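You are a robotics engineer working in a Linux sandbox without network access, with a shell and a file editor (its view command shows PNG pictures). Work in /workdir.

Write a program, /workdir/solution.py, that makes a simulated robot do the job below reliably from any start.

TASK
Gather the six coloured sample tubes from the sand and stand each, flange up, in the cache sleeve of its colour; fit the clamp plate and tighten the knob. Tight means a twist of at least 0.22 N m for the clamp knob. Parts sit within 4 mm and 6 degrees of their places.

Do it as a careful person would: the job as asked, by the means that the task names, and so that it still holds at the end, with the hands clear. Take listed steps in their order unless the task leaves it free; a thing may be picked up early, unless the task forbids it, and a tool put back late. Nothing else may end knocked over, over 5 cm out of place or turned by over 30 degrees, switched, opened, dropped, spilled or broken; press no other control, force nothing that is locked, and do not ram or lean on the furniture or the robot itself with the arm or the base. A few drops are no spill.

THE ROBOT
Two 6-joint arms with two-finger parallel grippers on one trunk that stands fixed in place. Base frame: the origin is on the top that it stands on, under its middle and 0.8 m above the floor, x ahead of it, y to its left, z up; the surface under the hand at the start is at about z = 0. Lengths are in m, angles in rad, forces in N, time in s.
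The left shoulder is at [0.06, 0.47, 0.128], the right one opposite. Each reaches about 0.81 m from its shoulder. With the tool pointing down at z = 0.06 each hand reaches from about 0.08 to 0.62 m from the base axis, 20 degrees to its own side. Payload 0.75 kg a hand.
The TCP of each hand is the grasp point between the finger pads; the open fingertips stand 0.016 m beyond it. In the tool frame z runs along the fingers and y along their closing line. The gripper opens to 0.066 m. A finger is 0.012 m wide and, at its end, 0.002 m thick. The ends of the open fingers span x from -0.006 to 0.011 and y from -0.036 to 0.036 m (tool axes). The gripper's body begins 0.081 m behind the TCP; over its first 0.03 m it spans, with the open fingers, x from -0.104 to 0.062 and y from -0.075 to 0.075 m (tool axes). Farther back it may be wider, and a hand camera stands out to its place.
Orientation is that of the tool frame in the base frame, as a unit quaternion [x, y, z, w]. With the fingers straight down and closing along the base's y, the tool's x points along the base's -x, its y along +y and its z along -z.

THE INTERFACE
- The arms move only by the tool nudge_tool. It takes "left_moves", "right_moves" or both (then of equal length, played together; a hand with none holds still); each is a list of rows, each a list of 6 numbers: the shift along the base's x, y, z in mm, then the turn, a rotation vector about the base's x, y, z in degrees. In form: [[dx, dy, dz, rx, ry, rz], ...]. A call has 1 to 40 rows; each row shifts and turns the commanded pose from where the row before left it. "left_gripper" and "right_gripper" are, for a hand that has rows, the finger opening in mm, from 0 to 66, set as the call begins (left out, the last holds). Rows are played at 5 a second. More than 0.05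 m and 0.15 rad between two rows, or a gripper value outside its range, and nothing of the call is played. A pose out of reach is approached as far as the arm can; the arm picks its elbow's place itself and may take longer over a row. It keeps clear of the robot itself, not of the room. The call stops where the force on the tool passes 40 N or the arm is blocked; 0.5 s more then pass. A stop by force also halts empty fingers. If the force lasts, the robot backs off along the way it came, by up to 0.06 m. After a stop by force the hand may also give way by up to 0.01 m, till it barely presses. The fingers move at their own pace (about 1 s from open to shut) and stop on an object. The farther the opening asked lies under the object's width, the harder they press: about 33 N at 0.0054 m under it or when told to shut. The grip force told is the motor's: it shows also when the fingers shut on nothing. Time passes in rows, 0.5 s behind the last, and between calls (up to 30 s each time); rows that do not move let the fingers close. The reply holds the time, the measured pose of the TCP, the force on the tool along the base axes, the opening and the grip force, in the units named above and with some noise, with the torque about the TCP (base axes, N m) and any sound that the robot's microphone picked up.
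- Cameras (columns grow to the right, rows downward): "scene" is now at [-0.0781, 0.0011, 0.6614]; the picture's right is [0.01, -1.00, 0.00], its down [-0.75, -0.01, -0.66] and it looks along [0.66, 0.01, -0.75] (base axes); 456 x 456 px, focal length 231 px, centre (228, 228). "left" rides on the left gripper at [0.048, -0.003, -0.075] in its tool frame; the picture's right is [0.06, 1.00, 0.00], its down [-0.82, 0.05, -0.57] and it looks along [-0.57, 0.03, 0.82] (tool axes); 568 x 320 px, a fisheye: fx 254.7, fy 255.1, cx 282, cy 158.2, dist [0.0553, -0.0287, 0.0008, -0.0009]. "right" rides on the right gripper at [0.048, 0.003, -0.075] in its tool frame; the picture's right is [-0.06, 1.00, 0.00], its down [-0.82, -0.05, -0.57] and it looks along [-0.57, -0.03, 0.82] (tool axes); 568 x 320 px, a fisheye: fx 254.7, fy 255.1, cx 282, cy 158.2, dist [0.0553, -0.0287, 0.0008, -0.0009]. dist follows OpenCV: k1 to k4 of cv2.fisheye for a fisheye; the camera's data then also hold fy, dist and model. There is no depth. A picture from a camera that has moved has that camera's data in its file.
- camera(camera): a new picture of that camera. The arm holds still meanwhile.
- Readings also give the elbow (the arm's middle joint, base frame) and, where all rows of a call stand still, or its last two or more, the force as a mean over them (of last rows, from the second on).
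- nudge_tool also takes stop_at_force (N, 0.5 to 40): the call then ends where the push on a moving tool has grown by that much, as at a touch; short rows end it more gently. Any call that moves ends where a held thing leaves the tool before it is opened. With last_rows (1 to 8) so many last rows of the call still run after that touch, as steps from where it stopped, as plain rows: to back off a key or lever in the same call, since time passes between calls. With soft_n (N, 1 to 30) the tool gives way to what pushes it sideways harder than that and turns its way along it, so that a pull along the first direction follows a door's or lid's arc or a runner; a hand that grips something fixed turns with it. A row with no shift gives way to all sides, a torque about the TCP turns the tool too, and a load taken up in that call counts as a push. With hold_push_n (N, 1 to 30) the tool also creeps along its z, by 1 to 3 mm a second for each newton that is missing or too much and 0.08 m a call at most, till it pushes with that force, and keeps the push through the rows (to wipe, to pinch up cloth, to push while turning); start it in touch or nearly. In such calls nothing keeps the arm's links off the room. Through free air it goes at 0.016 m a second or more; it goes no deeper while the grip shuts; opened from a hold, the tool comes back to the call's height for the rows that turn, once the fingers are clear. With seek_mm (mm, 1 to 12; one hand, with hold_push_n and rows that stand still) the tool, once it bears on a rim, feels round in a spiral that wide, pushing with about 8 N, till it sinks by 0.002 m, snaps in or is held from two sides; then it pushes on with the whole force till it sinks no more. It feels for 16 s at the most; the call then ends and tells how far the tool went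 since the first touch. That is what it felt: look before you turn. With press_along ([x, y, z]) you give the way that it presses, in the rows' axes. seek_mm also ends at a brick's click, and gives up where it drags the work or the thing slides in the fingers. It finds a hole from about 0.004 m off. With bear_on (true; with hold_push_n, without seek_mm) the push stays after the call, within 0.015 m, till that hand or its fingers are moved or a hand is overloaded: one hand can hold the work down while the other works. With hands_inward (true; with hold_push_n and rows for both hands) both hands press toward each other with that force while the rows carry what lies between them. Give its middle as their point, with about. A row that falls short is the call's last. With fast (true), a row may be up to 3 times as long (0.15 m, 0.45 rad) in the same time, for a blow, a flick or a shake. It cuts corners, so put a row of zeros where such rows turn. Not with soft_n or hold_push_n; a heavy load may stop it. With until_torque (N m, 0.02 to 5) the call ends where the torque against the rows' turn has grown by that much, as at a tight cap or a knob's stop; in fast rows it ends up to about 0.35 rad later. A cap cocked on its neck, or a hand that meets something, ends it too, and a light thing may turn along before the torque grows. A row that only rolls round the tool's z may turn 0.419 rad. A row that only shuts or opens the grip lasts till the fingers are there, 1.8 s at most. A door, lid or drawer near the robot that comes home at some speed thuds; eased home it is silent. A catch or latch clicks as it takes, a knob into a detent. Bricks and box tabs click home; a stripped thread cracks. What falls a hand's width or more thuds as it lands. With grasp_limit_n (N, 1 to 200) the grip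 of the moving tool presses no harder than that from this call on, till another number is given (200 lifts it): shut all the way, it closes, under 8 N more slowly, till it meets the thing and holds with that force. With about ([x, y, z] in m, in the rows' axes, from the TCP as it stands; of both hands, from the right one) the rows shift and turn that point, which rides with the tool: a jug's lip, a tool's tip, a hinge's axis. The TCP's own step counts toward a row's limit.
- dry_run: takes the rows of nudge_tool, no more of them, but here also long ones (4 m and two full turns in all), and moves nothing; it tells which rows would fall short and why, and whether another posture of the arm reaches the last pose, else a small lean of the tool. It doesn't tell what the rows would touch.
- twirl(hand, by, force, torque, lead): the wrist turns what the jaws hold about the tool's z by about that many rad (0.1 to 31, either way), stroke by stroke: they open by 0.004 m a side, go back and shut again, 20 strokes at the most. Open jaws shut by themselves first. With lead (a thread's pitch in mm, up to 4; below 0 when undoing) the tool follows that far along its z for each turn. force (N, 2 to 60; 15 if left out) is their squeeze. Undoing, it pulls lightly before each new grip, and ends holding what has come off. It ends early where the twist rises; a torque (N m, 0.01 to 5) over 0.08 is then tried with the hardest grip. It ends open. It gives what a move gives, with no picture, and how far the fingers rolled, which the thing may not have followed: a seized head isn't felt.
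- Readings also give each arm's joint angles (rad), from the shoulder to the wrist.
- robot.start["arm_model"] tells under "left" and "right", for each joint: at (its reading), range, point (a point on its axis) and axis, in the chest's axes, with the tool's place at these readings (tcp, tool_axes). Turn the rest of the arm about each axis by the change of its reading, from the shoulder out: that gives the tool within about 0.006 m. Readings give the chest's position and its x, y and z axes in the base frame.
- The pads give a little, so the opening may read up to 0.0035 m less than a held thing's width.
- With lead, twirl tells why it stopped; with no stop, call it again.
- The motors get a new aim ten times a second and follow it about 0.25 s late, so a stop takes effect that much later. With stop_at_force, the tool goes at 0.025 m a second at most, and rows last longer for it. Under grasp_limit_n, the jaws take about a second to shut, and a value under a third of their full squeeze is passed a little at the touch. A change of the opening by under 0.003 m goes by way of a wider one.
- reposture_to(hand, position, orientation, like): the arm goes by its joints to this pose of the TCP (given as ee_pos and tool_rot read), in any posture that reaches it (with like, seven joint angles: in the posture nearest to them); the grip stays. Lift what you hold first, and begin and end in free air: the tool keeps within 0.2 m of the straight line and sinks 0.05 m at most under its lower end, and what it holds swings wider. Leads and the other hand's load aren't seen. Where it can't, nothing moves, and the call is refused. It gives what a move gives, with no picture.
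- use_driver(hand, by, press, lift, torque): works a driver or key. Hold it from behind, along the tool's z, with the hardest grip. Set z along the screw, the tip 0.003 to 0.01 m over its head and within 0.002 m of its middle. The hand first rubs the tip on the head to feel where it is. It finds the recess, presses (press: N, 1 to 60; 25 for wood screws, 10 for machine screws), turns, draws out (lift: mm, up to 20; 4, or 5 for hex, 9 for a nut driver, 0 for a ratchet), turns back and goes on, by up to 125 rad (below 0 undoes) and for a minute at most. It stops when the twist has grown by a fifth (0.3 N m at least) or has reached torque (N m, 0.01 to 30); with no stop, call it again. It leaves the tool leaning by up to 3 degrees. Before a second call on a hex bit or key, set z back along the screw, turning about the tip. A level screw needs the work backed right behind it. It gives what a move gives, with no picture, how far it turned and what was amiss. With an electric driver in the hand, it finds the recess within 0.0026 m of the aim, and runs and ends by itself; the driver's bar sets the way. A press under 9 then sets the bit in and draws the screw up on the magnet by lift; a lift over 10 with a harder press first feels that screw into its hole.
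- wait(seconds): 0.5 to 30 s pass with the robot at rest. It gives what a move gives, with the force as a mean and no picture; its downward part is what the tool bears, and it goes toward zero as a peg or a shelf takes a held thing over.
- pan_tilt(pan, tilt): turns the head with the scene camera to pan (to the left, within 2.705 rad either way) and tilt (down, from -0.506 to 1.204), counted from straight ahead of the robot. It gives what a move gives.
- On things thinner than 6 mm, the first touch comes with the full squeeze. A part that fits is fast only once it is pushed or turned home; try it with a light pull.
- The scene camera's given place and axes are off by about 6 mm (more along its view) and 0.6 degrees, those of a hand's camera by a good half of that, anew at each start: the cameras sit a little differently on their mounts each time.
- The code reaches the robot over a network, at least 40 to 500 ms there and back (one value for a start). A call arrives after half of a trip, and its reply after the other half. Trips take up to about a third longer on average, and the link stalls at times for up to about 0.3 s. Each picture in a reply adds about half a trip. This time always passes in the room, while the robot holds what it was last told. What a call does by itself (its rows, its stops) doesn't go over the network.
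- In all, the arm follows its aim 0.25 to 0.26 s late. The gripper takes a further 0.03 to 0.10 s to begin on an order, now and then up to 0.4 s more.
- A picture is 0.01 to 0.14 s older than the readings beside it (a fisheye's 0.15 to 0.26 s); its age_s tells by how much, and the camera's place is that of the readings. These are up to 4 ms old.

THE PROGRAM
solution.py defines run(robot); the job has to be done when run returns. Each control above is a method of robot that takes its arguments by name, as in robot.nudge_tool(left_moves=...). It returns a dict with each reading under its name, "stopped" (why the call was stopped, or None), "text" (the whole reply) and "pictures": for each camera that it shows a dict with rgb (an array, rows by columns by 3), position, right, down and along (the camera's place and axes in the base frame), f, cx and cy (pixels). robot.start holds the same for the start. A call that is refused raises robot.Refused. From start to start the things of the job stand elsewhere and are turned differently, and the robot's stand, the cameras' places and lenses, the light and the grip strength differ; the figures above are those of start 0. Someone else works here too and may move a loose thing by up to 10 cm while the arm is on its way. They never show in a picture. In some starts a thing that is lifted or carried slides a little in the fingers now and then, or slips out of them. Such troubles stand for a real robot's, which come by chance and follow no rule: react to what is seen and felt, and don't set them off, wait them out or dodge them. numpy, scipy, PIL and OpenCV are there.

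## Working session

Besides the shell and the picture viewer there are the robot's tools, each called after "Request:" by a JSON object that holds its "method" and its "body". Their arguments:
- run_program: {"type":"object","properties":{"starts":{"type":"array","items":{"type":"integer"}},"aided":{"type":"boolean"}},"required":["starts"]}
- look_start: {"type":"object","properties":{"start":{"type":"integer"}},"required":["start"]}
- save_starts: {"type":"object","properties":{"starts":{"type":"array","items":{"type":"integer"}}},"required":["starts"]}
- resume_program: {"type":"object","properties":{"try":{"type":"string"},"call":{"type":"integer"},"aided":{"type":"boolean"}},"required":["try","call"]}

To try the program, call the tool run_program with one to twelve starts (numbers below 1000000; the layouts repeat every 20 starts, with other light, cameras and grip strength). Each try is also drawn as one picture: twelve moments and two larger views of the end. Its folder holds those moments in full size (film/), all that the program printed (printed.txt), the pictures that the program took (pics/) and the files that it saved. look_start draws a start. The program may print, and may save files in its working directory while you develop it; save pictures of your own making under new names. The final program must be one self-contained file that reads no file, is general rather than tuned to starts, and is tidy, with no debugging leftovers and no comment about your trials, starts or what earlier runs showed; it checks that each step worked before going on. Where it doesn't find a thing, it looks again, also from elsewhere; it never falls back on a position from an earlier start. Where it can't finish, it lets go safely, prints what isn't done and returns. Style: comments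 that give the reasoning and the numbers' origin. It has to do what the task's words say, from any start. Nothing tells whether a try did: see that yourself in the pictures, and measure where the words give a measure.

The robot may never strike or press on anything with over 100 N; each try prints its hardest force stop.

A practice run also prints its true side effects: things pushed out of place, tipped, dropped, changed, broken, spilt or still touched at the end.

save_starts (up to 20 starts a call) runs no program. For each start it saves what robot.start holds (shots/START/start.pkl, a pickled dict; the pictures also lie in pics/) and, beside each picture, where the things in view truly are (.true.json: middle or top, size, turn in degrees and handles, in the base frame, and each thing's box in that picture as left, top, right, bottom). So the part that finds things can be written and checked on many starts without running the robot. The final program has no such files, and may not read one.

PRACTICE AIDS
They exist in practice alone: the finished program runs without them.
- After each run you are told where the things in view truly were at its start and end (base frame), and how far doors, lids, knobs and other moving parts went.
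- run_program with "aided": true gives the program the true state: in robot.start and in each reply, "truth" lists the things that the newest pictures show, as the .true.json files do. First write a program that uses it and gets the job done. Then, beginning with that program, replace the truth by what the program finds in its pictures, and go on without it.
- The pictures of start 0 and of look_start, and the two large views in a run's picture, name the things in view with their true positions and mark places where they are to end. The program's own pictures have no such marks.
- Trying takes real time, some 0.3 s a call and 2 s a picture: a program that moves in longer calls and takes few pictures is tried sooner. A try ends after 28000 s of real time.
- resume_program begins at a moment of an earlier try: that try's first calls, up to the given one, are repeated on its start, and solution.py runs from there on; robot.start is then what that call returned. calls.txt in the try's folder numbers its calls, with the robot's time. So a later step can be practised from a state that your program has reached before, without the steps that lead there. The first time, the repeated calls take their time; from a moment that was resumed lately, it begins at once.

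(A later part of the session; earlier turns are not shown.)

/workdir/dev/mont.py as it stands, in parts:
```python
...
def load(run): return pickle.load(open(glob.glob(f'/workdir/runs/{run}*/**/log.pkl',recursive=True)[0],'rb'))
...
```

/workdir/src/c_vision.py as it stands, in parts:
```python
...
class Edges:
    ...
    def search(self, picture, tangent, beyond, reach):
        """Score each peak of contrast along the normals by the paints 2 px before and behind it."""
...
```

```bash
cd /workdir && cat > dev/t21.py <<'EOF'
"""Twist against the knob's true total turn, for the steps before the jaws slip."""
import pickle, sys, numpy as np, glob, re
rows = []; peaks = []
for f in sorted(glob.glob('/workdir/runs/02[478]*/log.pkl')):
    n = f.split('/')[-2]; dbg = open(f.replace('log.pkl', 'dbg.txt')).read()
    m = re.search(r'\[(\d+) [^\]]*\] >> tighten', dbg)
    if not m or n == '027_start35': continue
    hand = re.search(r'\] stroke (\w+)', dbg).group(1)
    L = pickle.load(open(f, 'rb')); total, last, cur, strokes = 0, None, None, []
    for name, k, r in L[int(m.group(1)) - 1:]:
        if name == 'camera':
            d = {t['name']: t for t in r.get('truth') or []}
            if 'clamp knob' in d and 'clamp plate' in d:
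                y = d['clamp knob']['yaw'] - d['clamp plate']['yaw']
                if last is not None: total += (last - y + 30) % 360 - 30
                last = y
                if strokes and 'b' not in strokes[-1]: strokes[-1]['b'] = total
        elif name == 'nudge_tool' and hand + '_moves' in k:
            g = k.get(hand + '_gripper')
            if g == 0: cur = dict(a=total, w=[r[hand + '_grip_width']], m=[])
            elif g is not None and cur: strokes.append(cur); cur = None
            elif cur is not None: cur['w'].append(r[hand + '_grip_width']); cur['m'].append(r[hand + '_torque'][2])
    fine = [s for s in strokes if len(s['m']) > 7 and 'b' in s]
    if not fine: continue
    N = max(len(s['m']) for s in fine); free = np.median([s['b'] - s['a'] for s in strokes[1:12] if 'b' in s]) / N
    for s in [s for s in strokes if 'b' in s and s['b'] > 2000 and (len(s['m']) > 7 or s is strokes[-1])]:
        J = np.cumsum(np.abs(np.diff(s['w'])) * (np.abs(np.diff(s['w'])) > 0.00015)) * 1000
        for i, mm_ in enumerate(s['m']):
            ang = s['a'] + free * (i + 1)
            if J[i] < 0.7 and ang < s['b'] + 12: rows.append((min(ang, s['b']), mm_, n))
A = np.array([r[:2] for r in rows])
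for lo in [2000, 2080] + list(range(2120, 2230, 10)):
    hi = {2000: 2080, 2080: 2120}.get(lo, lo + 10); v = A[(A[:, 0] >= lo) & (A[:, 0] < hi), 1]
    if len(v): print(lo, hi, len(v), f'{v.mean():.2f} +- {v.std() / np.sqrt(len(v)):.2f}')
EOF
python dev/t21.py
```

```text
2000 2080 389 0.04 +- 0.00
2080 2120 202 0.06 +- 0.01
2120 2130 51 0.07 +- 0.01
2130 2140 52 0.04 +- 0.01
2140 2150 47 0.05 +- 0.01
2150 2160 47 0.06 +- 0.01
2160 2170 44 0.08 +- 0.02
2170 2180 44 0.11 +- 0.02
2180 2190 41 0.15 +- 0.02
2190 2200 37 0.13 +- 0.02
2200 2210 31 0.21 +- 0.02
2210 2220 43 0.24 +- 0.02
2220 2230 9 0.22 +- 0.05
```

```bash
cd /workdir && ls && wc -l src/* && cat src/j_clamp.py
```

```text
build.sh
dev
pics
runs
shots
solution.py
src
src_bak_022
src_bak_023
src_bak_024
src_bak_027
start0
v
   222 src/a_geometry.py
   165 src/b_things.py
   406 src/c_vision.py
   152 src/d_arm.py
   209 src/e_cell.py
   256 src/f_sight.py
   179 src/g_hands.py
   187 src/h_plan.py
    71 src/i_tubes.py
   192 src/j_clamp.py
   125 src/k_job.py
  2164 total


# ---------------------------------------------------------------- the plate and the knob

# The light cache would slide round on the sand at about the twist asked for, so the other hand holds it down: its
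# shut fingertips bear on a free spot of the foot. They aim lower by PRESS, which the soft joints turn into some 14 N.
BRACE, PRESS = np.array([0, 0.115, FLOOR]), 20 * MM
TIGHT, AMPLE = 0.22, 0.35  # N m: the task's twist, and one that no noise could feign


class Feel:
    """What the hand felt at each step round the knob: the twist, and by how much the jaws' opening changed."""

    def __init__(self):
        self.twists, self.jolts = [0.0] * 24, []  # the zeros stand for a free knob, should it be down already

    def strains(self, count=5):
        """Running means of the twist, less that of the free knob. Friction puts 0.1 N m of noise on each reading."""
        return np.convolve(np.subtract(self.twists, np.median(self.twists)), np.ones(count) / count, "valid")

    def stalled(self):
        """Whether ten steps in a row bore the twist asked for, or the jaws have slipped for a whole stroke.

        Once the knob is down, each step adds about 0.04 N m, until the jaws slip at 0.3 N m or more. They then
        ride over its knurls, which changes their opening by 0.3 mm a step and makes the twist swing.
        """
        strains = self.strains()
        return min(strains[-1], strains[-6]) > TIGHT or strains[-1] > AMPLE or sum(self.jolts[-40:]) > 8 * MM


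class Clamp(Tubes):
    def __init__(self, robot):
        super().__init__(robot)
        self.twist = None  # what the knob was tightened with, once that is over

    def sight_post(self, arm):
        """With the plate on: measure the post and the knob, held over the stud or sitting on it, in one picture."""
        picture, held = self.picture(arm), arm.load == "knob"
        camera, plate = picture.camera, self.things["plate"]
        knob = arm.tool @ arm.grip if held else self.things["knob"]

        def place(x):
            post = shift(*x[:3])
            return camera @ pose(turn(x[3:6])), [(KNOB, (knob if held else post @ knob) @ small(x[6:])),
                                                 (PLATE, post @ plate), (CACHE, post @ self.cache)]

        aside = 4 * MM if held else 0.5 * MM
        spread = np.r_[4 * MM, 4 * MM, 1 * MM, [0.3 * DEG] * 3, aside, aside, 4 * MM, 2 * DEG, 2 * DEG, 1e-5]
        fit = Fit(picture, place, spread, 3, (14, 8, 4, 3))
        if min(fit.share[:2]) < FAIR:
            return False
        self.move_cache(shift(*fit.x[:2]) @ self.cache)
        knob = shift(z=-fit.x[2]) @ fit.bodies[0][1]
        if held:
            arm.grip = in_jaws(inverse(arm.tool) @ knob)
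        else:
            self.things["knob"] = self.seat("knob", (inverse(self.cache) @ knob)[2, 3])
        return True

    def fit(self, arm):
        """Lower the hole of the plate or knob in the jaws onto the stud, whose round tip finds it from 1 mm off.

        Sliding about on the tip would drag the light cache along, so after a miss the hand lifts and
        dips again, at spots that fill a growing circle evenly, as a sunflower's seeds do.
        """
        name, yaw = arm.load, self.best_yaw(arm)
        rest = PLACES[name][2] + THREAD * (name == "knob")

        def tool(z, aside=(0, 0, 0)):
            return shift(*aside) @ self.seat(name, z, yaw) @ inverse(arm.grip)

        self.travel(arm, solve(arm.hand, tool(HOVER[name]), 0.1))
        self.watch(arm, arm)
        for k in range(30):
            aside = 0.8 * MM * math.sqrt(max(k - 2, 0)) * heading(k * 137.5 * DEG)
            arm.glide(tool(STUD_TOP + 5 * MM, aside), 0.3)
            self.check_load(arm)
            if name == "knob":
                self.sight_post(arm)
            hole = apply(arm.grip, [(0, 0, 0), (0.01, 0, 0), (0, 0.01, 0)])
            arm.settle(tool(STUD_TOP + 5 * MM, aside), 0.8 * MM, hole, 3)
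            arm.glide(tool(STUD_TOP - 10 * MM, aside), 0.15, free=False)
            # The hand also sinks where the thing gives way in the jaws, so that is measured anew.
            self.watch(arm, arm)
            if self.in_line(arm)[1] < STUD_TOP - 4 * MM:
                arm.glide(tool(rest - 2 * MM), 0.2, free=False)
                self.watch(arm, arm)
                if self.in_line(arm)[1] < rest + 5 * MM:
                    return self.leave(arm, self.seat(name, rest), arm)
        raise Trouble(f"the {name} does not go onto the stud")

    def brace_pose(self, arm, balls):
        """The roomiest and steepest tool pose with the shut fingertips on the foot, or None."""
        poses = [self.cache @ aimed(azimuth, pitch * DEG, BRACE) @ spin(roll) @ shift(z=-16 * MM)
                 for azimuth, pitch, roll in itertools.product(YAWS[::2], (60, 70, 80), YAWS[::9])]
        merits = [self.merit(arm, [shift(z=z) @ T for z in (0.02, 0.06)], 0, balls) * -T[2, 2] for T in poses]
        return poses[np.argmax(merits)] if max(merits) > 0.5 else None

    def sweep(self):
        """The widest stroke round the knob that leaves the other hand room to hold the cache, else the widest of all.

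        Returns the arm, its hold, the stroke's azimuths, clockwise and 5 degrees apart, and the other hand's pose.
        """
        options, balls = [], self.obstacles()
        for arm, (_, hold) in itertools.product(self.arms, ROUND_HOLDS):
            runs = itertools.groupby(np.arange(180, -180, -5) * DEG,
                                     lambda yaw: self.place_merit(arm, "knob", yaw, hold, balls) > 0.7)
            options += [(arm, hold, list(yaws)) for in_reach, yaws in runs if in_reach]
        if not options:
            raise Trouble("no hand can turn the knob")
        options.sort(key=lambda o: -len(o[2]))
        for arm, hold, yaws in (o for o in options if len(o[2]) > 12):
            swept = [arm_balls(arm.hand, solve(arm.hand, self.seat("knob", None, yaw) @ hold), OPEN) + (0, 0, 0, 0.015)
                     for yaw in yaws[::4] + yaws[-1:]]
            brace = self.brace_pose(self.other(arm), np.vstack([balls, *swept]))
            if brace is not None:
                return arm, hold, yaws, brace
        return *options[0], None

    @contextlib.contextmanager
    def bracing(self, arm, T):
        """Hold the cache down meanwhile with this arm at the pose T, if there is one."""
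        if T is None:
            yield
            return
        self.travel(arm, solve(arm.hand, shift(z=0.06) @ T, 0.1), 0)
        try:
            arm.glide(shift(z=0.01) @ T, 0.3)
            arm.settle(shift(z=0.01) @ T, 2 * MM, tries=2)
            arm.bearing = True
            arm.glide(shift(z=-PRESS) @ T, 0.12, free=False)
            if abs(arm.tool[2, 3] - T[2, 3]) > 9 * MM:
                raise Trouble("the fingertips did not come to rest on the cache's foot")
            yield
        finally:
            arm.glide(shift(z=0.06) @ T, 0.3, free=False)
            arm.aim, arm.bearing = None, False  # a stop of the other arm may have changed its aim

    def about_knob(self, yaw):
        return self.things["knob"] @ spin(yaw)

    def knob_gap(self, arm):
        """Look at the knob on the stud: how far it still is over the plate."""
        if not (self.sight_post(arm) or self.sight_post(arm)):
            self.lose("knob", self.things["knob"])
            raise Trouble("the knob is not seen on the stud")
        return (inverse(self.seat("knob")) @ self.things["knob"])[2, 3]

    def stroke(self, arm, hold, yaws, feel, close):
        """Turn the knob through yaws, or till it stalls, and come back open; the readings are added to feel.

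        While it is not close to its seat and turns freely, seven steps are made at once.
        """
        arm.settle(self.about_knob(yaws[0]) @ hold, 2 * MM, tries=2)
        arm.jaws(0)
        if not self.holds(arm, "knob"):
            raise Trouble("the jaws missed the knob")
        out, back = ([solve(arm.hand, self.about_knob(yaw) @ h, 0.15) for yaw in yaws]
                     for h in (inverse(self.about_knob(yaws[0])) @ arm.tool, hold))
        k, stopped = 0, None
        while k < len(yaws) - 1 and not (stopped or feel.stalled()):
            wary = close or feel.strains(1)[-2:].max() > TIGHT
            steps, width = out[k + 1:][:1 if wary else 7], arm.width
            stopped = arm.follow(steps, 0.25 if wary else 0.7, free=False)
            k += len(steps)
            feel.twists.append(arm.reading("torque")[2])
            feel.jolts.append(abs(arm.width - width))
        arm.jaws(WIDTHS["knob"] + 18 * MM)
        arm.sync()
        arm.follow(back[k::-1])

    def tighten(self):
        """Screw the knob down stroke by stroke: 7 mm at 1.25 mm a turn take 16 to 30 of them."""
        arm, hold, yaws, brace = self.sweep()
        feel, before = Feel(), self.cache[:3, 3]
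        with self.bracing(self.other(arm), brace):
            self.travel(arm, solve(arm.hand, shift(z=0.035) @ self.about_knob(yaws[0]) @ hold, 0.1), OPEN)
            try:
                arm.glide(self.about_knob(yaws[0]) @ hold, 0.3)
                for _ in range(60):
                    over = self.knob_gap(arm)
                    # If the cache goes along all the same, more strokes would only drag it out of its place.
                    if feel.stalled() or np.linalg.norm(self.cache[:3, 3] - before) > 20 * MM:
                        break
                    # The picture tells the height to about 0.5 mm, and a stroke takes it down by 0.3 to 0.45 mm.
                    self.stroke(arm, hold, yaws, feel, over < 0.9 * MM)
            finally:
                arm.jaws(OPEN)
                arm.glide(shift(z=0.035) @ arm.tool, 0.3, free=False)
        if over > 1.5 * MM or feel.strains().max() < TIGHT / 2:
            raise Trouble("the knob does not get down onto the plate")
        self.twist = feel.strains().max()
```

```bash
cd /workdir && cat dev/t20.py && cat dev/t21.py && cat src/d_arm.py && ls runs | tail -40 | tr '\n' ' '
```

```text
"""Total turn of the knob on the stud, against the cache."""
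import pickle, sys, numpy as np, glob, re
for f in sorted(glob.glob('/workdir/runs/02[3478]*/log.pkl')) + sorted(glob.glob('/workdir/runs/03*/log.pkl')):
    n = f.split('/')[-2]; dbg = open(f.replace('log.pkl', 'dbg.txt')).read()
    m = re.search(r'\[(\d+) [^\]]*\] >> tighten', dbg)
    if not m: continue
    L = pickle.load(open(f, 'rb')); t0 = int(m.group(1)); seq = []
    for i, (name, k, r) in enumerate(L):
        if name == 'camera' and i >= t0 - 1:
            d = {t['name']: t for t in r.get('truth') or []}
            if 'clamp knob' in d: seq.append((d['clamp knob']['yaw'], d['clamp knob']['centre'][2], d.get('sample cache', {}).get('yaw'), d.get('clamp plate', {}).get('yaw')))
    if len(seq) < 5: continue
    y = np.array([s[0] for s in seq]); turn = ((y[:-1] - y[1:] + 30) % 360 - 30)
    pl = [s[3] for s in seq if s[3] is not None]; dpl = (pl[0] - pl[-1] + 180) % 360 - 180
    ca = [s[2] for s in seq if s[2] is not None]
    tw = re.search(r'about ([\d.]+) N m', open(f.replace('log.pkl', 'printed.txt')).read())
    print(n, 'first', y[0], seq[0][1], 'last', y[-1], 'total', turn.sum(), 'plate turned', dpl, 'cache', ca[:1], ca[-1:], 'net', turn.sum() - dpl, 'told', tw and tw.group(1), turn[-4:])
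"""Twist against the knob's true total turn, for the steps before the jaws slip."""
import pickle, sys, numpy as np, glob, re
rows = []; peaks = []
for f in sorted(glob.glob('/workdir/runs/02[478]*/log.pkl')):
    n = f.split('/')[-2]; dbg = open(f.replace('log.pkl', 'dbg.txt')).read()
    m = re.search(r'\[(\d+) [^\]]*\] >> tighten', dbg)
    if not m or n == '027_start35': continue
    hand = re.search(r'\] stroke (\w+)', dbg).group(1)
    L = pickle.load(open(f, 'rb')); total, last, cur, strokes = 0, None, None, []
    for name, k, r in L[int(m.group(1)) - 1:]:
        if name == 'camera':
            d = {t['name']: t for t in r.get('truth') or []}
            if 'clamp knob' in d and 'clamp plate' in d:
                y = d['clamp knob']['yaw'] - d['clamp plate']['yaw']
                if last is not None: total += (last - y + 30) % 360 - 30
                last = y
                if strokes and 'b' not in strokes[-1]: strokes[-1]['b'] = total
        elif name == 'nudge_tool' and hand + '_moves' in k:
            g = k.get(hand + '_gripper')
            if g == 0: cur = dict(a=total, w=[r[hand + '_grip_width']], m=[])
            elif g is not None and cur: strokes.append(cur); cur = None
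            elif cur is not None: cur['w'].append(r[hand + '_grip_width']); cur['m'].append(r[hand + '_torque'][2])
    fine = [s for s in strokes if len(s['m']) > 7 and 'b' in s]
    if not fine: continue
    N = max(len(s['m']) for s in fine); free = np.median([s['b'] - s['a'] for s in strokes[1:12] if 'b' in s]) / N
    for s in [s for s in strokes if 'b' in s and s['b'] > 2000 and (len(s['m']) > 7 or s is strokes[-1])]:
        J = np.cumsum(np.abs(np.diff(s['w'])) * (np.abs(np.diff(s['w'])) > 0.00015)) * 1000
        for i, mm_ in enumerate(s['m']):
            ang = s['a'] + free * (i + 1)
            if J[i] < 0.7 and ang < s['b'] + 12: rows.append((min(ang, s['b']), mm_, n))
A = np.array([r[:2] for r in rows])
for lo in [2000, 2080] + list(range(2120, 2230, 10)):
    hi = {2000: 2080, 2080: 2120}.get(lo, lo + 10); v = A[(A[:, 0] >= lo) & (A[:, 0] < hi), 1]
    if len(v): print(lo, hi, len(v), f'{v.mean():.2f} +- {v.std() / np.sqrt(len(v)):.2f}')


# ---------------------------------------------------------------- moving an arm

OPEN = 66 * MM
# Half the width of each joint's dead band: the aim has to lead by this much before friction lets go.
PLAY = np.array([4, 9, 5.5, 4, 3, 5]) * 1e-3
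# About how far hand and load move for each radian of a joint.
LEVER = np.array([0.55, 0.55, 0.45, 0.25, 0.3, 0.15])
# Points of the tool frame by which an error of the hand's pose is judged.
SPAN = 0.04 * np.array([[1, 0, 0], [-0.5, 0.87, 0], [-0.5, -0.87, 0]])


class Link:
    """The robot's calls, keeping the newest readings."""

    def __init__(self, robot):
        self.robot, self.reply = robot, robot.start

    def call(self, name, **arguments):
        try:
            reply = getattr(self.robot, name)(**arguments)
        except self.robot.Refused as refusal:
            raise Trouble(f"{name} was refused: {refusal}") from None
        if "left_joint angles" in reply:
            self.reply = reply
        return reply


def step_count(A, B, length, angle):
    """How many steps of at most this length and angle lead from one pose to the other."""
    return max(np.linalg.norm(B[:3, 3] - A[:3, 3]) / length, np.linalg.norm(rotvec(B[:3, :3] @ A[:3, :3].T)) / angle)


def rows_between(A, B):
    """Rows of nudge_tool from one pose to the next, split to keep under its 0.05 m and 0.15 rad."""
    n = 1 + int(step_count(A, B, 0.048, 0.145))
    return [(np.r_[(B[:3, 3] - A[:3, 3]) / MM, rotvec(B[:3, :3] @ A[:3, :3].T) / DEG] / n).tolist()] * n


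def line(hand, A, B):
    """Joint angles along the straight line between two tool poses, or None if it leaves the arm's range."""
    n = 2 + int(step_count(A, B, 0.015, 0.06))
    path = [solve(hand, between(A, B, part), 0.07) for part in np.linspace(0, 1, n)]
    return None if any(q is None for q in path) else path


class Arm:
    """One arm. Its angles and poses are true ones: the readings plus the calibrated zero errors."""

    def __init__(self, link, hand):
        self.link, self.hand = link, hand
        self.zero = np.zeros(6)
        picture = link.reply["pictures"][hand]
        self.lens = Lens(picture)
        self.mount = self.told_mount = inverse(self.tool) @ told_pose(picture)
        self.aim = None  # the pose that the robot is commanded to, while that is known
        self.sag = np.zeros(6)  # where the joints rest, less their aims, with friction left out
        self.load = self.grip = None  # name of what it holds, and that thing's pose in the tool frame
        self.bearing = False  # whether it holds the cache down

    def reading(self, name):
        return np.asarray(self.link.reply[f"{self.hand}_{name}"], float)

    @property
    def q(self):
        return np.delete(self.reading("joint angles"), 2) + self.zero  # the third reading belongs to no joint

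    @property
    def tool(self):
        return tool_at(self.hand, self.q)

    @property
    def width(self):
        return float(self.reading("grip_width"))

    def sync(self):
        """In free air: learn the commanded pose again, which a stop or a search leaves unknown."""
        if self.aim is None:
            q = self.q - self.zero - self.sag
            T = tool_at(self.hand, q)
            with contextlib.suppress(Trouble):  # if refused, the next move starts from the readings
                self.link.call("reposture_to", hand=self.hand, position=T[:3, 3].tolist(),
                               orientation=Rotation.from_matrix(T[:3, :3]).as_quat().tolist(),
                               like=np.insert(q, 2, 0).tolist())
                self.aim = T

    def nudge(self, rows, opening=None):
        """Play rows; returns why they were stopped, or None."""
        options = {} if opening is None else {self.hand + "_gripper": float(opening / MM)}
        for first in range(0, len(rows), 40):
            reply = self.link.call("nudge_tool", **{self.hand + "_moves": rows[first:first + 40]}, **options)
            if reply["stopped"]:
                self.aim = None
                return reply["stopped"]
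        return None

    def jaws(self, opening):
        self.nudge([[0] * 6], opening)

    def follow(self, path, pace=1.0, free=True, opening=None):
        """Go through the joint angles of path, at 0.17 m/s times pace; returns why it was stopped, or None.

        Each joint's aim leads by its dead band. It ends in the band's middle, where the joint does not creep.
        Where the hand moved freely, the error that is left corrects the sag for the next move.
        """
        if any(q is None for q in path):
            raise Trouble(f"the {self.hand} arm does not reach there")
        corners = [self.q, *path]
        dense = np.vstack([np.linspace(a, b, 1 + int(np.abs(b - a).max() / 0.03), endpoint=False)
                           for a, b in zip(corners, corners[1:])] + [path[-1]])
        poses = [tool_at(self.hand, q) for q in dense]
        steps = [max(step_count(A, B, 0.034, 0.12), np.abs(b - a).max() / 0.2)
                 for A, B, a, b in zip(poses, poses[1:], dense, dense[1:])]
        length = np.r_[0, np.cumsum(steps)] / pace
        # The speed builds up and dies down over three rows, since the joints overshoot a sudden stop.
        n = int(length[-1] + min(3.99, 2 + 4 * length[-1]))
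        time = np.r_[0, np.cumsum(np.minimum(np.minimum(np.arange(n) + 0.5, n - 0.5 - np.arange(n)), 3))]
        goals = np.array([np.interp(time / time[-1] * length[-1], length, joint) for joint in dense.T]).T
        rate = np.diff(goals, axis=0) / np.diff(time)[:, None] * time[-1]
        way = np.clip(rate / 0.0015, -1, 1)
        aims = goals[1:] + way * PLAY
        aims = [tool_at(self.hand, q - self.zero - self.sag) for q in (*aims, aims[-1], aims[-1], goals[-1])]
        known = self.aim is not None
        start = self.aim if known else tool_at(self.hand, self.q - self.zero)  # a stop sets the aim to the reading
        self.aim = aims[-1] if known else None
        stopped = self.nudge([row for A, B in zip([start] + aims, aims) for row in rows_between(A, B)], opening)
        if free and known and not stopped:
            error = np.clip(-self.correction(poses[-1], SPAN), -0.02, 0.02)
            self.sag = np.clip(self.sag + 0.7 * np.abs(way[-1]) * error, -0.06, 0.06)
        return stopped

    def glide(self, T, pace=0.5, **options):
        """Go straight to a tool pose."""
        return self.follow(line(self.hand, self.tool, T) or [None], pace, **options)

    def miss(self, T, points=SPAN):
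        """How far the worst of these points of the tool frame is from where the pose T has it."""
        return np.linalg.norm(apply(self.tool, points) - apply(T, points), axis=1).max()

    def correction(self, T, points):
        """Small joint steps that bring the points to their places; steps that hardly move them are left out."""
        now = apply(self.tool, points).ravel()
        J = np.array([apply(tool_at(self.hand, self.q + d), points).ravel() - now for d in 1e-6 * np.eye(6)]).T / 1e-6
        return np.linalg.solve(J.T @ J + 0.03 ** 2 * np.eye(6), J.T @ (apply(T, points).ravel() - now))

    def settle(self, T, within, points=SPAN, tries=5):
        """In free air: correct until these points of the tool frame are within so much of their places."""
        for _ in range(tries):
            if self.miss(T, points) < within or self.follow([self.q + self.correction(T, points)], 0.5):
                break
        return self.miss(T, points)
022_start4 022_start6 023_start0 023_start1 023_start12 023_start2 023_start3 023_start5 023_start7 023_start9 024_start20 024_start21 024_start22 024_start23 024_start24 024_start25 024_start26 024_start27 024_start28 024_start29 024_start30 024_start33 025_start29 026_start29 027_start34 027_start35 027_start40 027_start41 027_start42 027_start43 027_start44 027_start46 027_start47 027_start49 028_start1 028_start28 028_start40 028_start42 028_start43 028_start49 
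```

```bash
cd /workdir && cat dev/debug.py && cat dev/x0.py && cat build.sh && cat src/k_job.py
```

```text
# ======== DEV ONLY
import pickle, time as _time, os
np.set_printoptions(precision=4, suppress=True, linewidth=200)
LOG = []; EVENTS = []; NCALL = [0]; JOB = [None]
def P(*a):
    j = JOB[0]
    with open('dbg.txt', 'a') as f: print(f"[{NCALL[0]} {j.link.reply['clock'] if j else 0:.0f}s cpu{_time.process_time():.0f}]", *a, file=f)
def mm(v): return np.round(np.asarray(v) * 1000, 1)
TRUTH = {}
_call = Link.call
def call(self, name, **k):
    NCALL[0] += 1
    r = _call(self, name, **k)
    for t in r.get('truth') or []: TRUTH[t['name']] = t
    LOG.append((name, k, {a: b for a, b in r.items() if a != 'pictures'}))
    if r.get('stopped'): P('STOPPED', name, r['stopped'], r['text'][:300])
    if 'sound' in r.get('text', '').lower() or 'short' in r.get('text', '').lower(): P('TEXT', [l for l in r['text'].split('\n') if 'sound' in l.lower() or 'short' in l.lower()])
    if name == 'camera': LASTPIC[0] = (NCALL[0], r['pictures'][k['camera']])
    return r
LASTPIC = [None]
Link.call = call
_follow = Arm.follow
def follow(self, path, *a, **k):
    q0 = self.q
    r = _follow(self, path, *a, **k)
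    T = tool_at(self.hand, path[-1])
    P(' follow', self.hand, 'to', mm(T[:3, 3]).round(), 'd', ((path[-1] - q0) * 1000).round().astype(int), 'e', ((self.q - path[-1]) * 1000).round().astype(int), 'mm', mm(self.tool[:3, 3] - T[:3, 3]), 'w', mm(self.width), 'F', self.reading('ft_force'), 'M', self.reading('torque'), 'sag', (self.sag*1000).round().astype(int))
    return r
Arm.follow = follow
def state(job):
    return dict(cache=job.cache, things=dict(job.things), head=job.head, extra={k: v for k, v in job.__dict__.items() if k in ('done', 'beds', 'lost', 'eyes', 'turns', 'twist')},
                sightings=[(job.arms.index(s[0]),) + tuple(s[1:]) for s in job.sightings],
                arms=[{k: v for k, v in a.__dict__.items() if k not in ('link', 'lens')} for a in job.arms])
def restore(job, s):
    job.cache, job.things, job.head = s['cache'], dict(s['things']), s['head']; job.__dict__.update(s['extra'])
    if job.beds and len(job.beds[0]) == 3: job.beds = [lying(*b) for b in job.beds]
    job.sightings = [(job.arms[x[0]],) + tuple(x[1:]) for x in s['sightings']]
    for a, d in zip(job.arms, s['arms']): a.__dict__.update(d)
def checkpoint(job, tag=''):
    pickle.dump(state(job), open(f'state_{NCALL[0]}.pkl', 'wb')); P('checkpoint', NCALL[0], tag)
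def _wrap_pic(fn):
    def w(self, *a):
        p = fn(self, *a); n, data = LASTPIC[0]
        pickle.dump(dict(data=data, camera=p.camera, state=state(self), reply={k: v for k, v in self.link.reply.items() if k != 'pictures'}, truth=dict(TRUTH), arm=a[0].hand if a else None), open(f'pic_{n}.pkl', 'wb'))
        p.n = n
        return p
    return w
Sight.picture = _wrap_pic(Sight.picture); Sight.overview = _wrap_pic(Sight.overview)
def truth_err(name, T):
    t = TRUTH.get(name + ' sample tube') or TRUTH.get('clamp ' + name)
    if not t: return ''
    return f"truth off {mm(apply(T, (t['size'][2] / 2) * UP) - t['centre'])} tilt {t['tilt']} yaw {t['yaw']}"
_sc = Sight.sight_cache
def sight_cache(self, arm, picture, **k):
    r = _sc(self, arm, picture, **k)
    P('sight_cache', arm.hand, r, 'zero', np.degrees(arm.zero).round(2), 'mount', mm((inverse(arm.told_mount) @ arm.mount)[:3, 3]), 'cache', mm(self.cache[:3, 3]), np.degrees(rotvec(self.cache[:3, :3])).round(2))
    if r:
        a, ang, seen, w = self.sightings[-1]; off = inverse(self.cache @ seen) @ arm.tool @ arm.mount
        P('   resid', mm(off[:3, 3]), np.degrees(rotvec(off[:3, :3])).round(2), 'whit', (w @ np.r_[off[:3, 3], rotvec(off[:3, :3])]).round(1))
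    return r
Sight.sight_cache = sight_cache
_fit = Fit.__init__
FITS = []
def fit_init(self, *a, **k):
    _fit(self, *a, **k); FITS.append((np.round(self.share, 2).tolist(), np.round(self.found).tolist()))
Fit.__init__ = fit_init
_cf = Sight.find
def find(self, picture, name, *a):
    FITS.clear(); share, T = _cf(self, picture, name, *a)
    P('find', picture.n, name, round(share, 2), 'at', mm(apply(T, SHAPES[name].middle)).round(), 'lean', round(lean(T) / DEG), truth_err(name, T), len(FITS), [(f[0][0], int(f[1][0])) for f in sorted(FITS, reverse=True)[:4]])
    return share, T
Sight.find = find
_fc = Sight.follow_cache
def follow_cache(self):
    FITS.clear(); r = _fc(self); P('follow_cache', mm(r), FITS); return r
Sight.follow_cache = follow_cache
def save_log(): pickle.dump(LOG, open('log.pkl', 'wb'))
import glob as _glob, traceback
def resumed(robot, cls, run, n, start):
    class R:
        def __getattr__(s, k): return getattr(robot, k)
    r = R(); r.start = pickle.load(open(f'/workdir/shots/{start}/start.pkl', 'rb'))
    j = JOB[0] = cls(r); d = _glob.glob(f'/workdir/runs/{run}*')[0]
    if os.path.exists(f'{d}/state_{n}.pkl'): restore(j, pickle.load(open(f'{d}/state_{n}.pkl', 'rb')))
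    else: restore(j, pickle.load(open(f'{d}/pic_{n}.pkl', 'rb'))['state'])
    NCALL[0] = n
    j.link.reply = robot.start
    if 'left_joint angles' not in robot.start: j.link.reply = pickle.load(open(f'{d}/pic_{n}.pkl', 'rb'))['reply']
    return j
_watch = Hands.watch
def watch(self, arm, *a, **k):
    FITS.clear(); g0 = arm.grip; T0 = arm.tool @ g0
    try: return _watch(self, arm, *a, **k)
    finally:
        if arm.load:
            d = arm.grip @ inverse(g0); T = arm.tool @ arm.grip
            P('watch', a[0].hand, arm.load, FITS, 'grip change', mm(d[:3, 3]), np.degrees(rotvec(d[:3, :3])).round(1), 'origin in cache', mm((inverse(self.cache) @ T)[:3, 3]), 'lean', round(lean(T) / DEG, 1), truth_err(arm.load, T))
Hands.watch = watch
def _trace(cls, name):
    fn = getattr(cls, name)
    def w(self, *a, **k):
        P('>>', name, [getattr(x, 'hand', x) for x in a if isinstance(x, (str, Arm, float, int))])
        return fn(self, *a, **k)
    setattr(cls, name, w)
for _n in ('take', 'release', 'station', 'lay'): _trace(Hands, _n)
_trace(Tubes, 'stand'); _trace(Planner, 'fetch'); _trace(Sight, 'locate')
_jaws = Arm.jaws
def jaws(self, o):
    _jaws(self, o); P(' jaws', self.hand, mm(o), '->', mm(self.width), self.reading('grip_force'))
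Arm.jaws = jaws

_leave = Tubes.leave
def leave(self, arm, T, w):
    FITS.clear(); name = arm.load
    try: return _leave(self, arm, T, w)
    finally: P('leave', name, name in self.done, FITS, truth_err(name, T))
Tubes.leave = leave
def _cp(name):
    fn = getattr(Job, name)
    def w(self):
        checkpoint(self, f'{name} done {len(self.done)}'); return fn(self)
    setattr(Job, name, w)
_cp('step'); _cp('take_stock'); _cp('finish')
_Tinit = Trouble.__init__
def _ti(self, *a): _Tinit(self, *a); P('TROUBLE', *a)
Trouble.__init__ = _ti
def tr(name='knob'):
    t = TRUTH.get('clamp ' + name)
    return f"{name} {mm(t['centre'])} tilt {t['tilt']} yaw {t['yaw']}" if t else ''
_sp = Clamp.sight_post
def sight_post(self, arm):
    FITS.clear(); r = _sp(self, arm)
    K = arm.tool @ arm.grip if arm.load else self.things['knob']
    P('sight_post', r, FITS, 'cache', mm(self.cache[:2, 3]), 'knob', mm((inverse(self.cache) @ K)[:3, 3]), tr(), tr('plate')); return r
Clamp.sight_post = sight_post
_h = Tubes.in_line
def in_line(self, arm):
    r = _h(self, arm); P('in_line', arm.load, mm(r), tr(arm.load)); return r
Tubes.in_line = in_line
for _n in ('fit', 'tighten'): _trace(Clamp, _n)
_st = Clamp.stroke
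def stroke(self, arm, hold, yaws, feel, close):
    twists = feel.twists; n = len(twists)
    try: return _st(self, arm, hold, yaws, feel, close)
    finally: P('stroke', arm.hand, round(yaws[0] / DEG), round(yaws[-1] / DEG), close, 'median', np.median(twists).round(2), 'strain', feel.strains()[[-6, -1]].round(2), 'jolts', mm(sum(feel.jolts[-40:])), 'brace', self.other(arm).reading('ft_force'), tr('plate'), (np.array(twists[n:]) * 100).round().astype(int).tolist(), tr()); checkpoint(self, 'stroke')
Clamp.stroke = stroke
_run = run
def run(robot):
    global Job
    class J(Job):
        def __init__(s, r): super().__init__(r); JOB[0] = s
    Job0, Job = Job, J
    try: _run(robot)
    finally: save_log(); Job = Job0

#!/bin/bash
# usage: build.sh            -> final solution;  build.sh dev/x.py -> with debug hooks and that run()
cd /workdir
if [ -z "$1" ]; then cat src/[0-9a-z]_*.py > solution.py; else cat src/[0-9a-z]_*.py dev/debug.py "$@" > solution.py; fi
python -m pyflakes solution.py 2>/dev/null | head; python -c "import ast;ast.parse(open('solution.py').read())"; wc -l solution.py


# ---------------------------------------------------------------- the whole job

# The order to look for things in: a colour that may be mistaken comes after those that it is mistaken for.
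SEARCH = ["plate", "yellow", "red", "green", "blue", "purple", "orange", "knob"]
PATIENCE = 20  # steps that may go wrong before the job is given up


class Job(Clamp):
    def missing(self):
        return [name for name in SEARCH if name not in self.things and name not in self.given_up]

    def survey(self):
        """Calibrate the arms, find all things and plan; after a trouble it goes on where it stopped."""
        if len(self.sightings) < 12:
            self.sightings = []
            self.calibrate()
        overview = self.overview()
        for name in self.missing():
            self.locate(name, overview)
        self.beds = [self.things[colour] for colour in COLOURS if colour in self.things]
        self.list_ways()

    def count_loads(self):
        """A thing that has left the fingers is lost under where they were."""
        for arm in self.arms:
            if arm.load and not self.holds(arm, arm.load):
                name, middle = arm.load, apply(arm.tool @ arm.grip, SHAPES[arm.load].middle)
                below = shift(z=self.level(middle)) @ resting(name, *middle[:2])[0]
                self.lose(name, self.seat(name) if self.in_line(arm)[0] < 0.02 else below)
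                arm.load = None

    def put_down(self, arm):
        self.lift_clear(arm)
        self.watch(arm, arm)
        self.lay(arm, self.lay_spot(arm.load, [(1, arm, inverse(arm.grip))])[0])

    def take_stock(self):
        """Get the hands empty and know again where everything is."""
        self.count_loads()
        for arm in self.arms:
            if arm.load:
                self.lift_clear(arm)
        if self.follow_cache() > 10 * MM:
            self.list_ways()
        for arm in self.arms:
            if arm.load:
                self.put_down(arm)

    def step(self):
        """Do the next thing that is to be done; returns whether there is more to do."""
        part = "knob" if "plate" in self.done else "plate"
        if self.missing():
            self.locate(self.missing()[0])
        elif set(COLOURS) - self.done - self.given_up:
            arm = self.fetch(self.next_tube())
            if arm:
                self.stand(arm)
        elif self.given_up & {*COLOURS, part}:  # the plate would shut a missing tube out
            return False
        elif part not in self.done:
            if part == "plate":
                self.take_stock()  # the plate hides the stud, so the cache's place has to be known beforehand
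            arm = self.fetch(part)
            if arm:
                self.fit(arm)
        else:
            self.tighten()
            return False
        return True

    def work(self):
        troubles, unsure = 0, False
        for _ in range(100):
            try:
                if not self.ways:
                    self.survey()
                elif unsure:
                    self.take_stock()
                elif not self.step():
                    return
                unsure = False
            except (Trouble, ValueError, cv2.error) as trouble:  # the latter two: a fit with nothing to work on
                print(f"Trouble: {trouble}.")
                troubles, unsure = troubles + 1, True
                if troubles > PATIENCE:
                    return

    def let_go(self, arm):
        """Lay the load down, or at least let it down onto what is under it before the jaws open."""
        try:
            self.put_down(arm)
        except Trouble:
            if arm.load:
                T, balls = arm.tool @ arm.grip, self.obstacles()
                while lowest(arm.load, T) > 4 * MM and gap(moved(T, BALLS[arm.load]), balls) > 4 * MM:
                    T = shift(z=-3 * MM) @ T
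                arm.glide(T @ inverse(arm.grip), 0.3, free=False)
                self.release(arm, T)

    def finish(self):
        """Leave the hands empty and clear, and say how the job stands."""
        self.count_loads()
        for arm in sorted(self.arms, key=lambda arm: not arm.load):
            try:
                if arm.load:
                    self.let_go(arm)
                self.park(arm)
            except Trouble as trouble:
                print(f"At the end, {trouble}.")
        left = [f"the {name}{' tube' * (name in COLOURS)} is not in its place"
                for name in SHAPES if name not in self.done]
        if (self.twist or 0) < TIGHT:
            print("Not done:", "; ".join(left + ["the knob is not tight"]) + ".")
        else:
            print(f"Done: the tubes stand in their sleeves, the plate is on, the knob took about {self.twist:.2f} N m.")


def run(robot):
    job = Job(robot)
    try:
        job.work()
    finally:
        job.finish()
```

```bash
cd /workdir && ls runs/028_start40 | head -20 | tr '\n' ' '; ls runs/028_start40 | wc -l; ls shots | tr '\n' ' '; grep -A1 '\] stroke' runs/028_start40/dbg.txt | grep -v '^--' | tail -10 | cut -c1-420; python dev/t20.py | cut -c1-200
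```

```text
calls.txt dbg.txt film.png log.pkl pic_102.pkl pic_106.pkl pic_11.pkl pic_111.pkl pic_115.pkl pic_117.pkl pic_119.pkl pic_123.pkl pic_126.pkl pic_13.pkl pic_131.pkl pic_135.pkl pic_137.pkl pic_139.pkl pic_143.pkl pic_145.pkl 181
0 1 10 11 12 13 14 15 16 17 18 19 2 3 4 5 6 7 8 9 [521 1658s cpu407] stroke right 90 10 True median 0.04 strain [-0.04  0.  ] jolts 0.8 brace [ 0.4  0.4 12.6] plate [462.  15. 235.] tilt 0 yaw -103.0 [15, 10, 14, -6, -6, 14, -3, 11, -3, 1, -4, 2, 9, 8, -6, 9] knob [461.  15. 257.] tilt 0 yaw 39.0
[521 1658s cpu407] checkpoint 521 stroke
[543 1712s cpu408] stroke right 90 10 True median 0.04 strain [-0.  0.] jolts 0.7 brace [-0.3  1.  13.9] plate [462.  15. 235.] tilt 0 yaw -103.0 [-4, 14, 18, 13, -14, -4, -2, 5, 10, -1, 6, -1, 0, 3, 12, 7] knob [461.  15. 257.] tilt 0 yaw -39.0
[543 1712s cpu408] checkpoint 543 stroke
[563 1765s cpu408] stroke right 90 10 True median 0.04 strain [0.04 0.09] jolts 1.0 brace [-0.4  1.  12.6] plate [462.  15. 235.] tilt 0 yaw -103.0 [19, 14, 11, 12, 11, 13, 2, 10, 10, 9, 7, 13, 14, 4, 17, 19] knob [461.  15. 257.] tilt 0 yaw -122.0
[563 1765s cpu408] checkpoint 563 stroke
[584 1819s cpu409] stroke right 90 10 True median 0.05 strain [0.07 0.19] jolts 5.8 brace [-0.8  1.4 12.7] plate [461.  13. 235.] tilt 0 yaw -103.0 [15, 20, 2, 11, 13, 34, 7, 18, 25, -10, 19, 13, 29, 22, 35, 20] knob [461.  14. 257.] tilt 0 yaw -145.0
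[584 1819s cpu409] checkpoint 584 stroke
[596 1846s cpu409] stroke right 90 10 True median 0.05 strain [0.17 0.22] jolts 8.3 brace [ 0.5 -0.4 12.4] plate [461.  13. 235.] tilt 0 yaw -103.0 [5, 34, 22, 34, 4, 40] knob [461.  14. 257.] tilt 0 yaw -146.0
[596 1846s cpu409] checkpoint 596 stroke
024_start20 first -125.0 0.265 last -179.0 total 2214.0 plate turned 0.0 cache [-90.0] [-90.0] net 2214.0 told 0.37 [90. 90. 89. 41.]
024_start21 first -90.0 0.265 last -143.0 total 2213.0 plate turned 0.0 cache [-90.0] [-90.0] net 2213.0 told 0.39 [123. 126.  99.   2.]
024_start22 first -140.0 0.265 last 120.0 total 2260.0 plate turned 53.0 cache [-90.0] [-143.0] net 2207.0 told None [0. 0. 0. 0.]
024_start23 first -119.0 0.265 last -167.0 total 2208.0 plate turned 0.0 cache [-90.0] [-90.0] net 2208.0 told 0.38 [97. 91. 88. 22.]
024_start24 first -92.0 0.265 last -145.0 total 2213.0 plate turned 0.0 cache [-90.0] [-90.0] net 2213.0 told 0.37 [129. 137. 118.   1.]
024_start25 first -139.0 0.265 last 174.0 total 2207.0 plate turned 4.0 cache [-90.0] [-93.0] net 2203.0 told 0.28 [108. 101.  88.  16.]
024_start26 first -119.0 0.265 last -170.0 total 2211.0 plate turned 0.0 cache [-90.0] [-90.0] net 2211.0 told 0.42 [94. 88. 90. 30.]
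024_start27 first -96.0 0.264 last 146.0 total 2278.0 plate turned 59.0 cache [-90.0] [-149.0] net 2219.0 told 0.37 [0. 0. 0. 8.]
024_start28 first -134.0 0.265 last 176.0 total 2210.0 plate turned 3.0 cache [-90.0] [-92.0] net 2207.0 told 0.42 [106.  11.   4.   3.]
024_start29 first -82.0 0.265 last 167.0 total 2271.0 plate turned 57.0 cache [-90.0] [-146.0] net 2214.0 told 0.31 [ 0.  0.  0. 12.]
024_start30 first -116.0 0.264 last -166.0 total 2210.0 plate turned 0.0 cache [-90.0] [-90.0] net 2210.0 told 0.43 [103. 110.  92.   1.]
024_start33 first -143.0 0.265 last 154.0 total 2223.0 plate turned 11.0 cache [-90.0] [-100.0] net 2212.0 told 0.31 [105. 103. 103.  11.]
027_start34 first -138.0 0.265 last 157.0 total 2225.0 plate turned 1.0 cache [-90.0] [-91.0] net 2224.0 told 0.31 [101. 100.  92.  32.]
027_start35 first -131.0 0.265 last 76.0 total 2313.0 plate turned 3.0 cache [-90.0] [-92.0] net 2310.0 told 0.30 [91. 18.  6.  0.]
027_start40 first -120.0 0.265 last 174.0 total 2226.0 plate turned 6.0 cache [-90.0] [-95.0] net 2220.0 told 0.26 [4. 5. 4. 0.]
027_start41 first -90.0 0.265 last -140.0 total 2210.0 plate turned 0.0 cache [-90.0] [-90.0] net 2210.0 told 0.27 [127. 124. 122.  78.]
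027_start42 first -148.0 0.264 last 161.0 total 2211.0 plate turned 1.0 cache [-90.0] [-91.0] net 2210.0 told 0.27 [105. 107.  98.   3.]
027_start43 first -109.0 0.265 last 170.0 total 2241.0 plate turned 12.0 cache [-90.0] [-101.0] net 2229.0 told 0.25 [2. 3. 3. 3.]
027_start44 first -93.0 0.265 last -149.0 total 2216.0 plate turned 1.0 cache [-90.0] [-91.0] net 2215.0 told 0.33 [130. 136. 117.   3.]
027_start46 first -119.0 0.265 last -170.0 total 2211.0 plate turned 0.0 cache [-90.0] [-90.0] net 2211.0 told 0.42 [78. 81. 82. 25.]
027_start47 first -95.0 0.265 last -152.0 total 2217.0 plate turned 2.0 cache [-90.0] [-91.0] net 2215.0 told 0.30 [131. 134. 120.   4.]
028_start1 first -155.0 0.264 last 161.0 total 2204.0 plate turned 1.0 cache [-90.0] [-90.0] net 2203.0 told 0.36 [124. 125. 121.  77.]
028_start28 first -140.0 0.265 last 179.0 total 2201.0 plate turned 1.0 cache [-90.0] [-90.0] net 2200.0 told None [104. 105.  89.  14.]
028_start40 first -97.0 0.265 last -146.0 total 2209.0 plate turned 0.0 cache [-90.0] [-91.0] net 2209.0 told None [78. 83. 23.  1.]
028_start42 first -128.0 0.265 last 175.0 total 2217.0 plate turned 1.0 cache [-90.0] [-92.0] net 2216.0 told 0.26 [105.  90.  15.   0.]
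028_start43 first -120.0 0.265 last -170.0 total 2210.0 plate turned 3.0 cache [-90.0] [-92.0] net 2207.0 told 0.25 [76. 85. 41.  5.]
028_start49 first -78.0 0.265 last -132.0 total 2214.0 plate turned 2.0 cache [-90.0] [-91.0] net 2212.0 told 0.29 [126. 126.  77.   0.]
```

```bash
cd /workdir && cat > dev/t22.py <<'E'
import pickle, sys, numpy as np
L = pickle.load(open('/workdir/runs/028_start40/log.pkl','rb'))
for i in range(540, 597):
    name,k,r = L[i]
    d = {t['name']: t for t in r.get('truth') or []}
    kn = d.get('clamp knob',{})
    print(i+1, name[:5], kn.get('yaw'), round(r['right_grip_width']*1000,1), r['right_grip_force'], r['right_torque'], end=' | ' if i%2 else '\n')
print(kn)
E
python dev/t22.py; sed -n '/^ROUND_HOLDS/,+6p' src/*.py; grep -n "KNOB" src/b_things.py
```

```text
541 nudge -39.0 38.0 33.3 [-0.05, -0.19, 0.07]
542 nudge -39.0 57.8 0.1 [-0.1, -0.05, 0.04] | 543 nudge -39.0 57.8 0.1 [-0.05, 0.07, 0.04]
ROUND_HOLDS = [(1 - abs(pitch - 40) / 100, round_hold(pitch * DEG)) for pitch in range(35, 61, 5)]
HOLDS = {**{c: TUBE_HOLDS for c in COLOURS}, "plate": ROUND_HOLDS, "knob": ROUND_HOLDS}
# More holds, which serve only to shift a thing or to turn it over.
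AWKWARD_HOLDS = [(0.7 * math.cos(tilt * DEG) - abs(roll) / 100,
                  tube_hold(tilt * DEG, side, at * MM, roll * DEG, 5 * MM))
                 for tilt in (-55, -40, -20, 0, 20, 40, 55) for side in (1, -1)
                 for at in (55, 95, 148) for roll in (-18, 0, 18)]
92:PLATE_HEIGHT, KNOB_HEIGHT = 20 * MM, 24 * MM
95:KNOB = Shape([(0, 0, 0, 8, 12, 12, "dark", 1), (0, 0, 8, 24, 20, 20, "dark", 1), (0, 0, 24, 24.1, 4, 4, "dim", 1)])
97:KNOB_FACES = Shape([(0, 0, -0.1, 0, 4, 4, "dim", 3), (0, 0, 0, 8, 12, 12, "dark", 1), (0, 0, 7.9, 8, 20, 20, "dim", 1),
100:SHAPES = {**TUBES, "plate": PLATE, "knob": KNOB}
120:    on_side = [frame(heading(yaw), -UP, (x, y, 20 * MM)) @ shift(*-KNOB.middle) for yaw in YAWS[::3]]
121:    return [shift(x, y), frame(-UP, heading(0), (x, y, KNOB_HEIGHT))] + on_side
128:    radius, top = (0.07, 4 * MM) if name == "plate" else (0.02, KNOB_HEIGHT)Traceback (most recent call last):
  File "/workdir/dev/t22.py", line 7, in <module>
    print(i+1, name[:5], kn.get('yaw'), round(r['right_grip_width']*1000,1), r['right_grip_force'], r['right_torque'], end=' | ' if i%2 else '\n')
                                              ~^^^^^^^^^^^^^^^^^^^^
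KeyError: 'right_grip_width'
```

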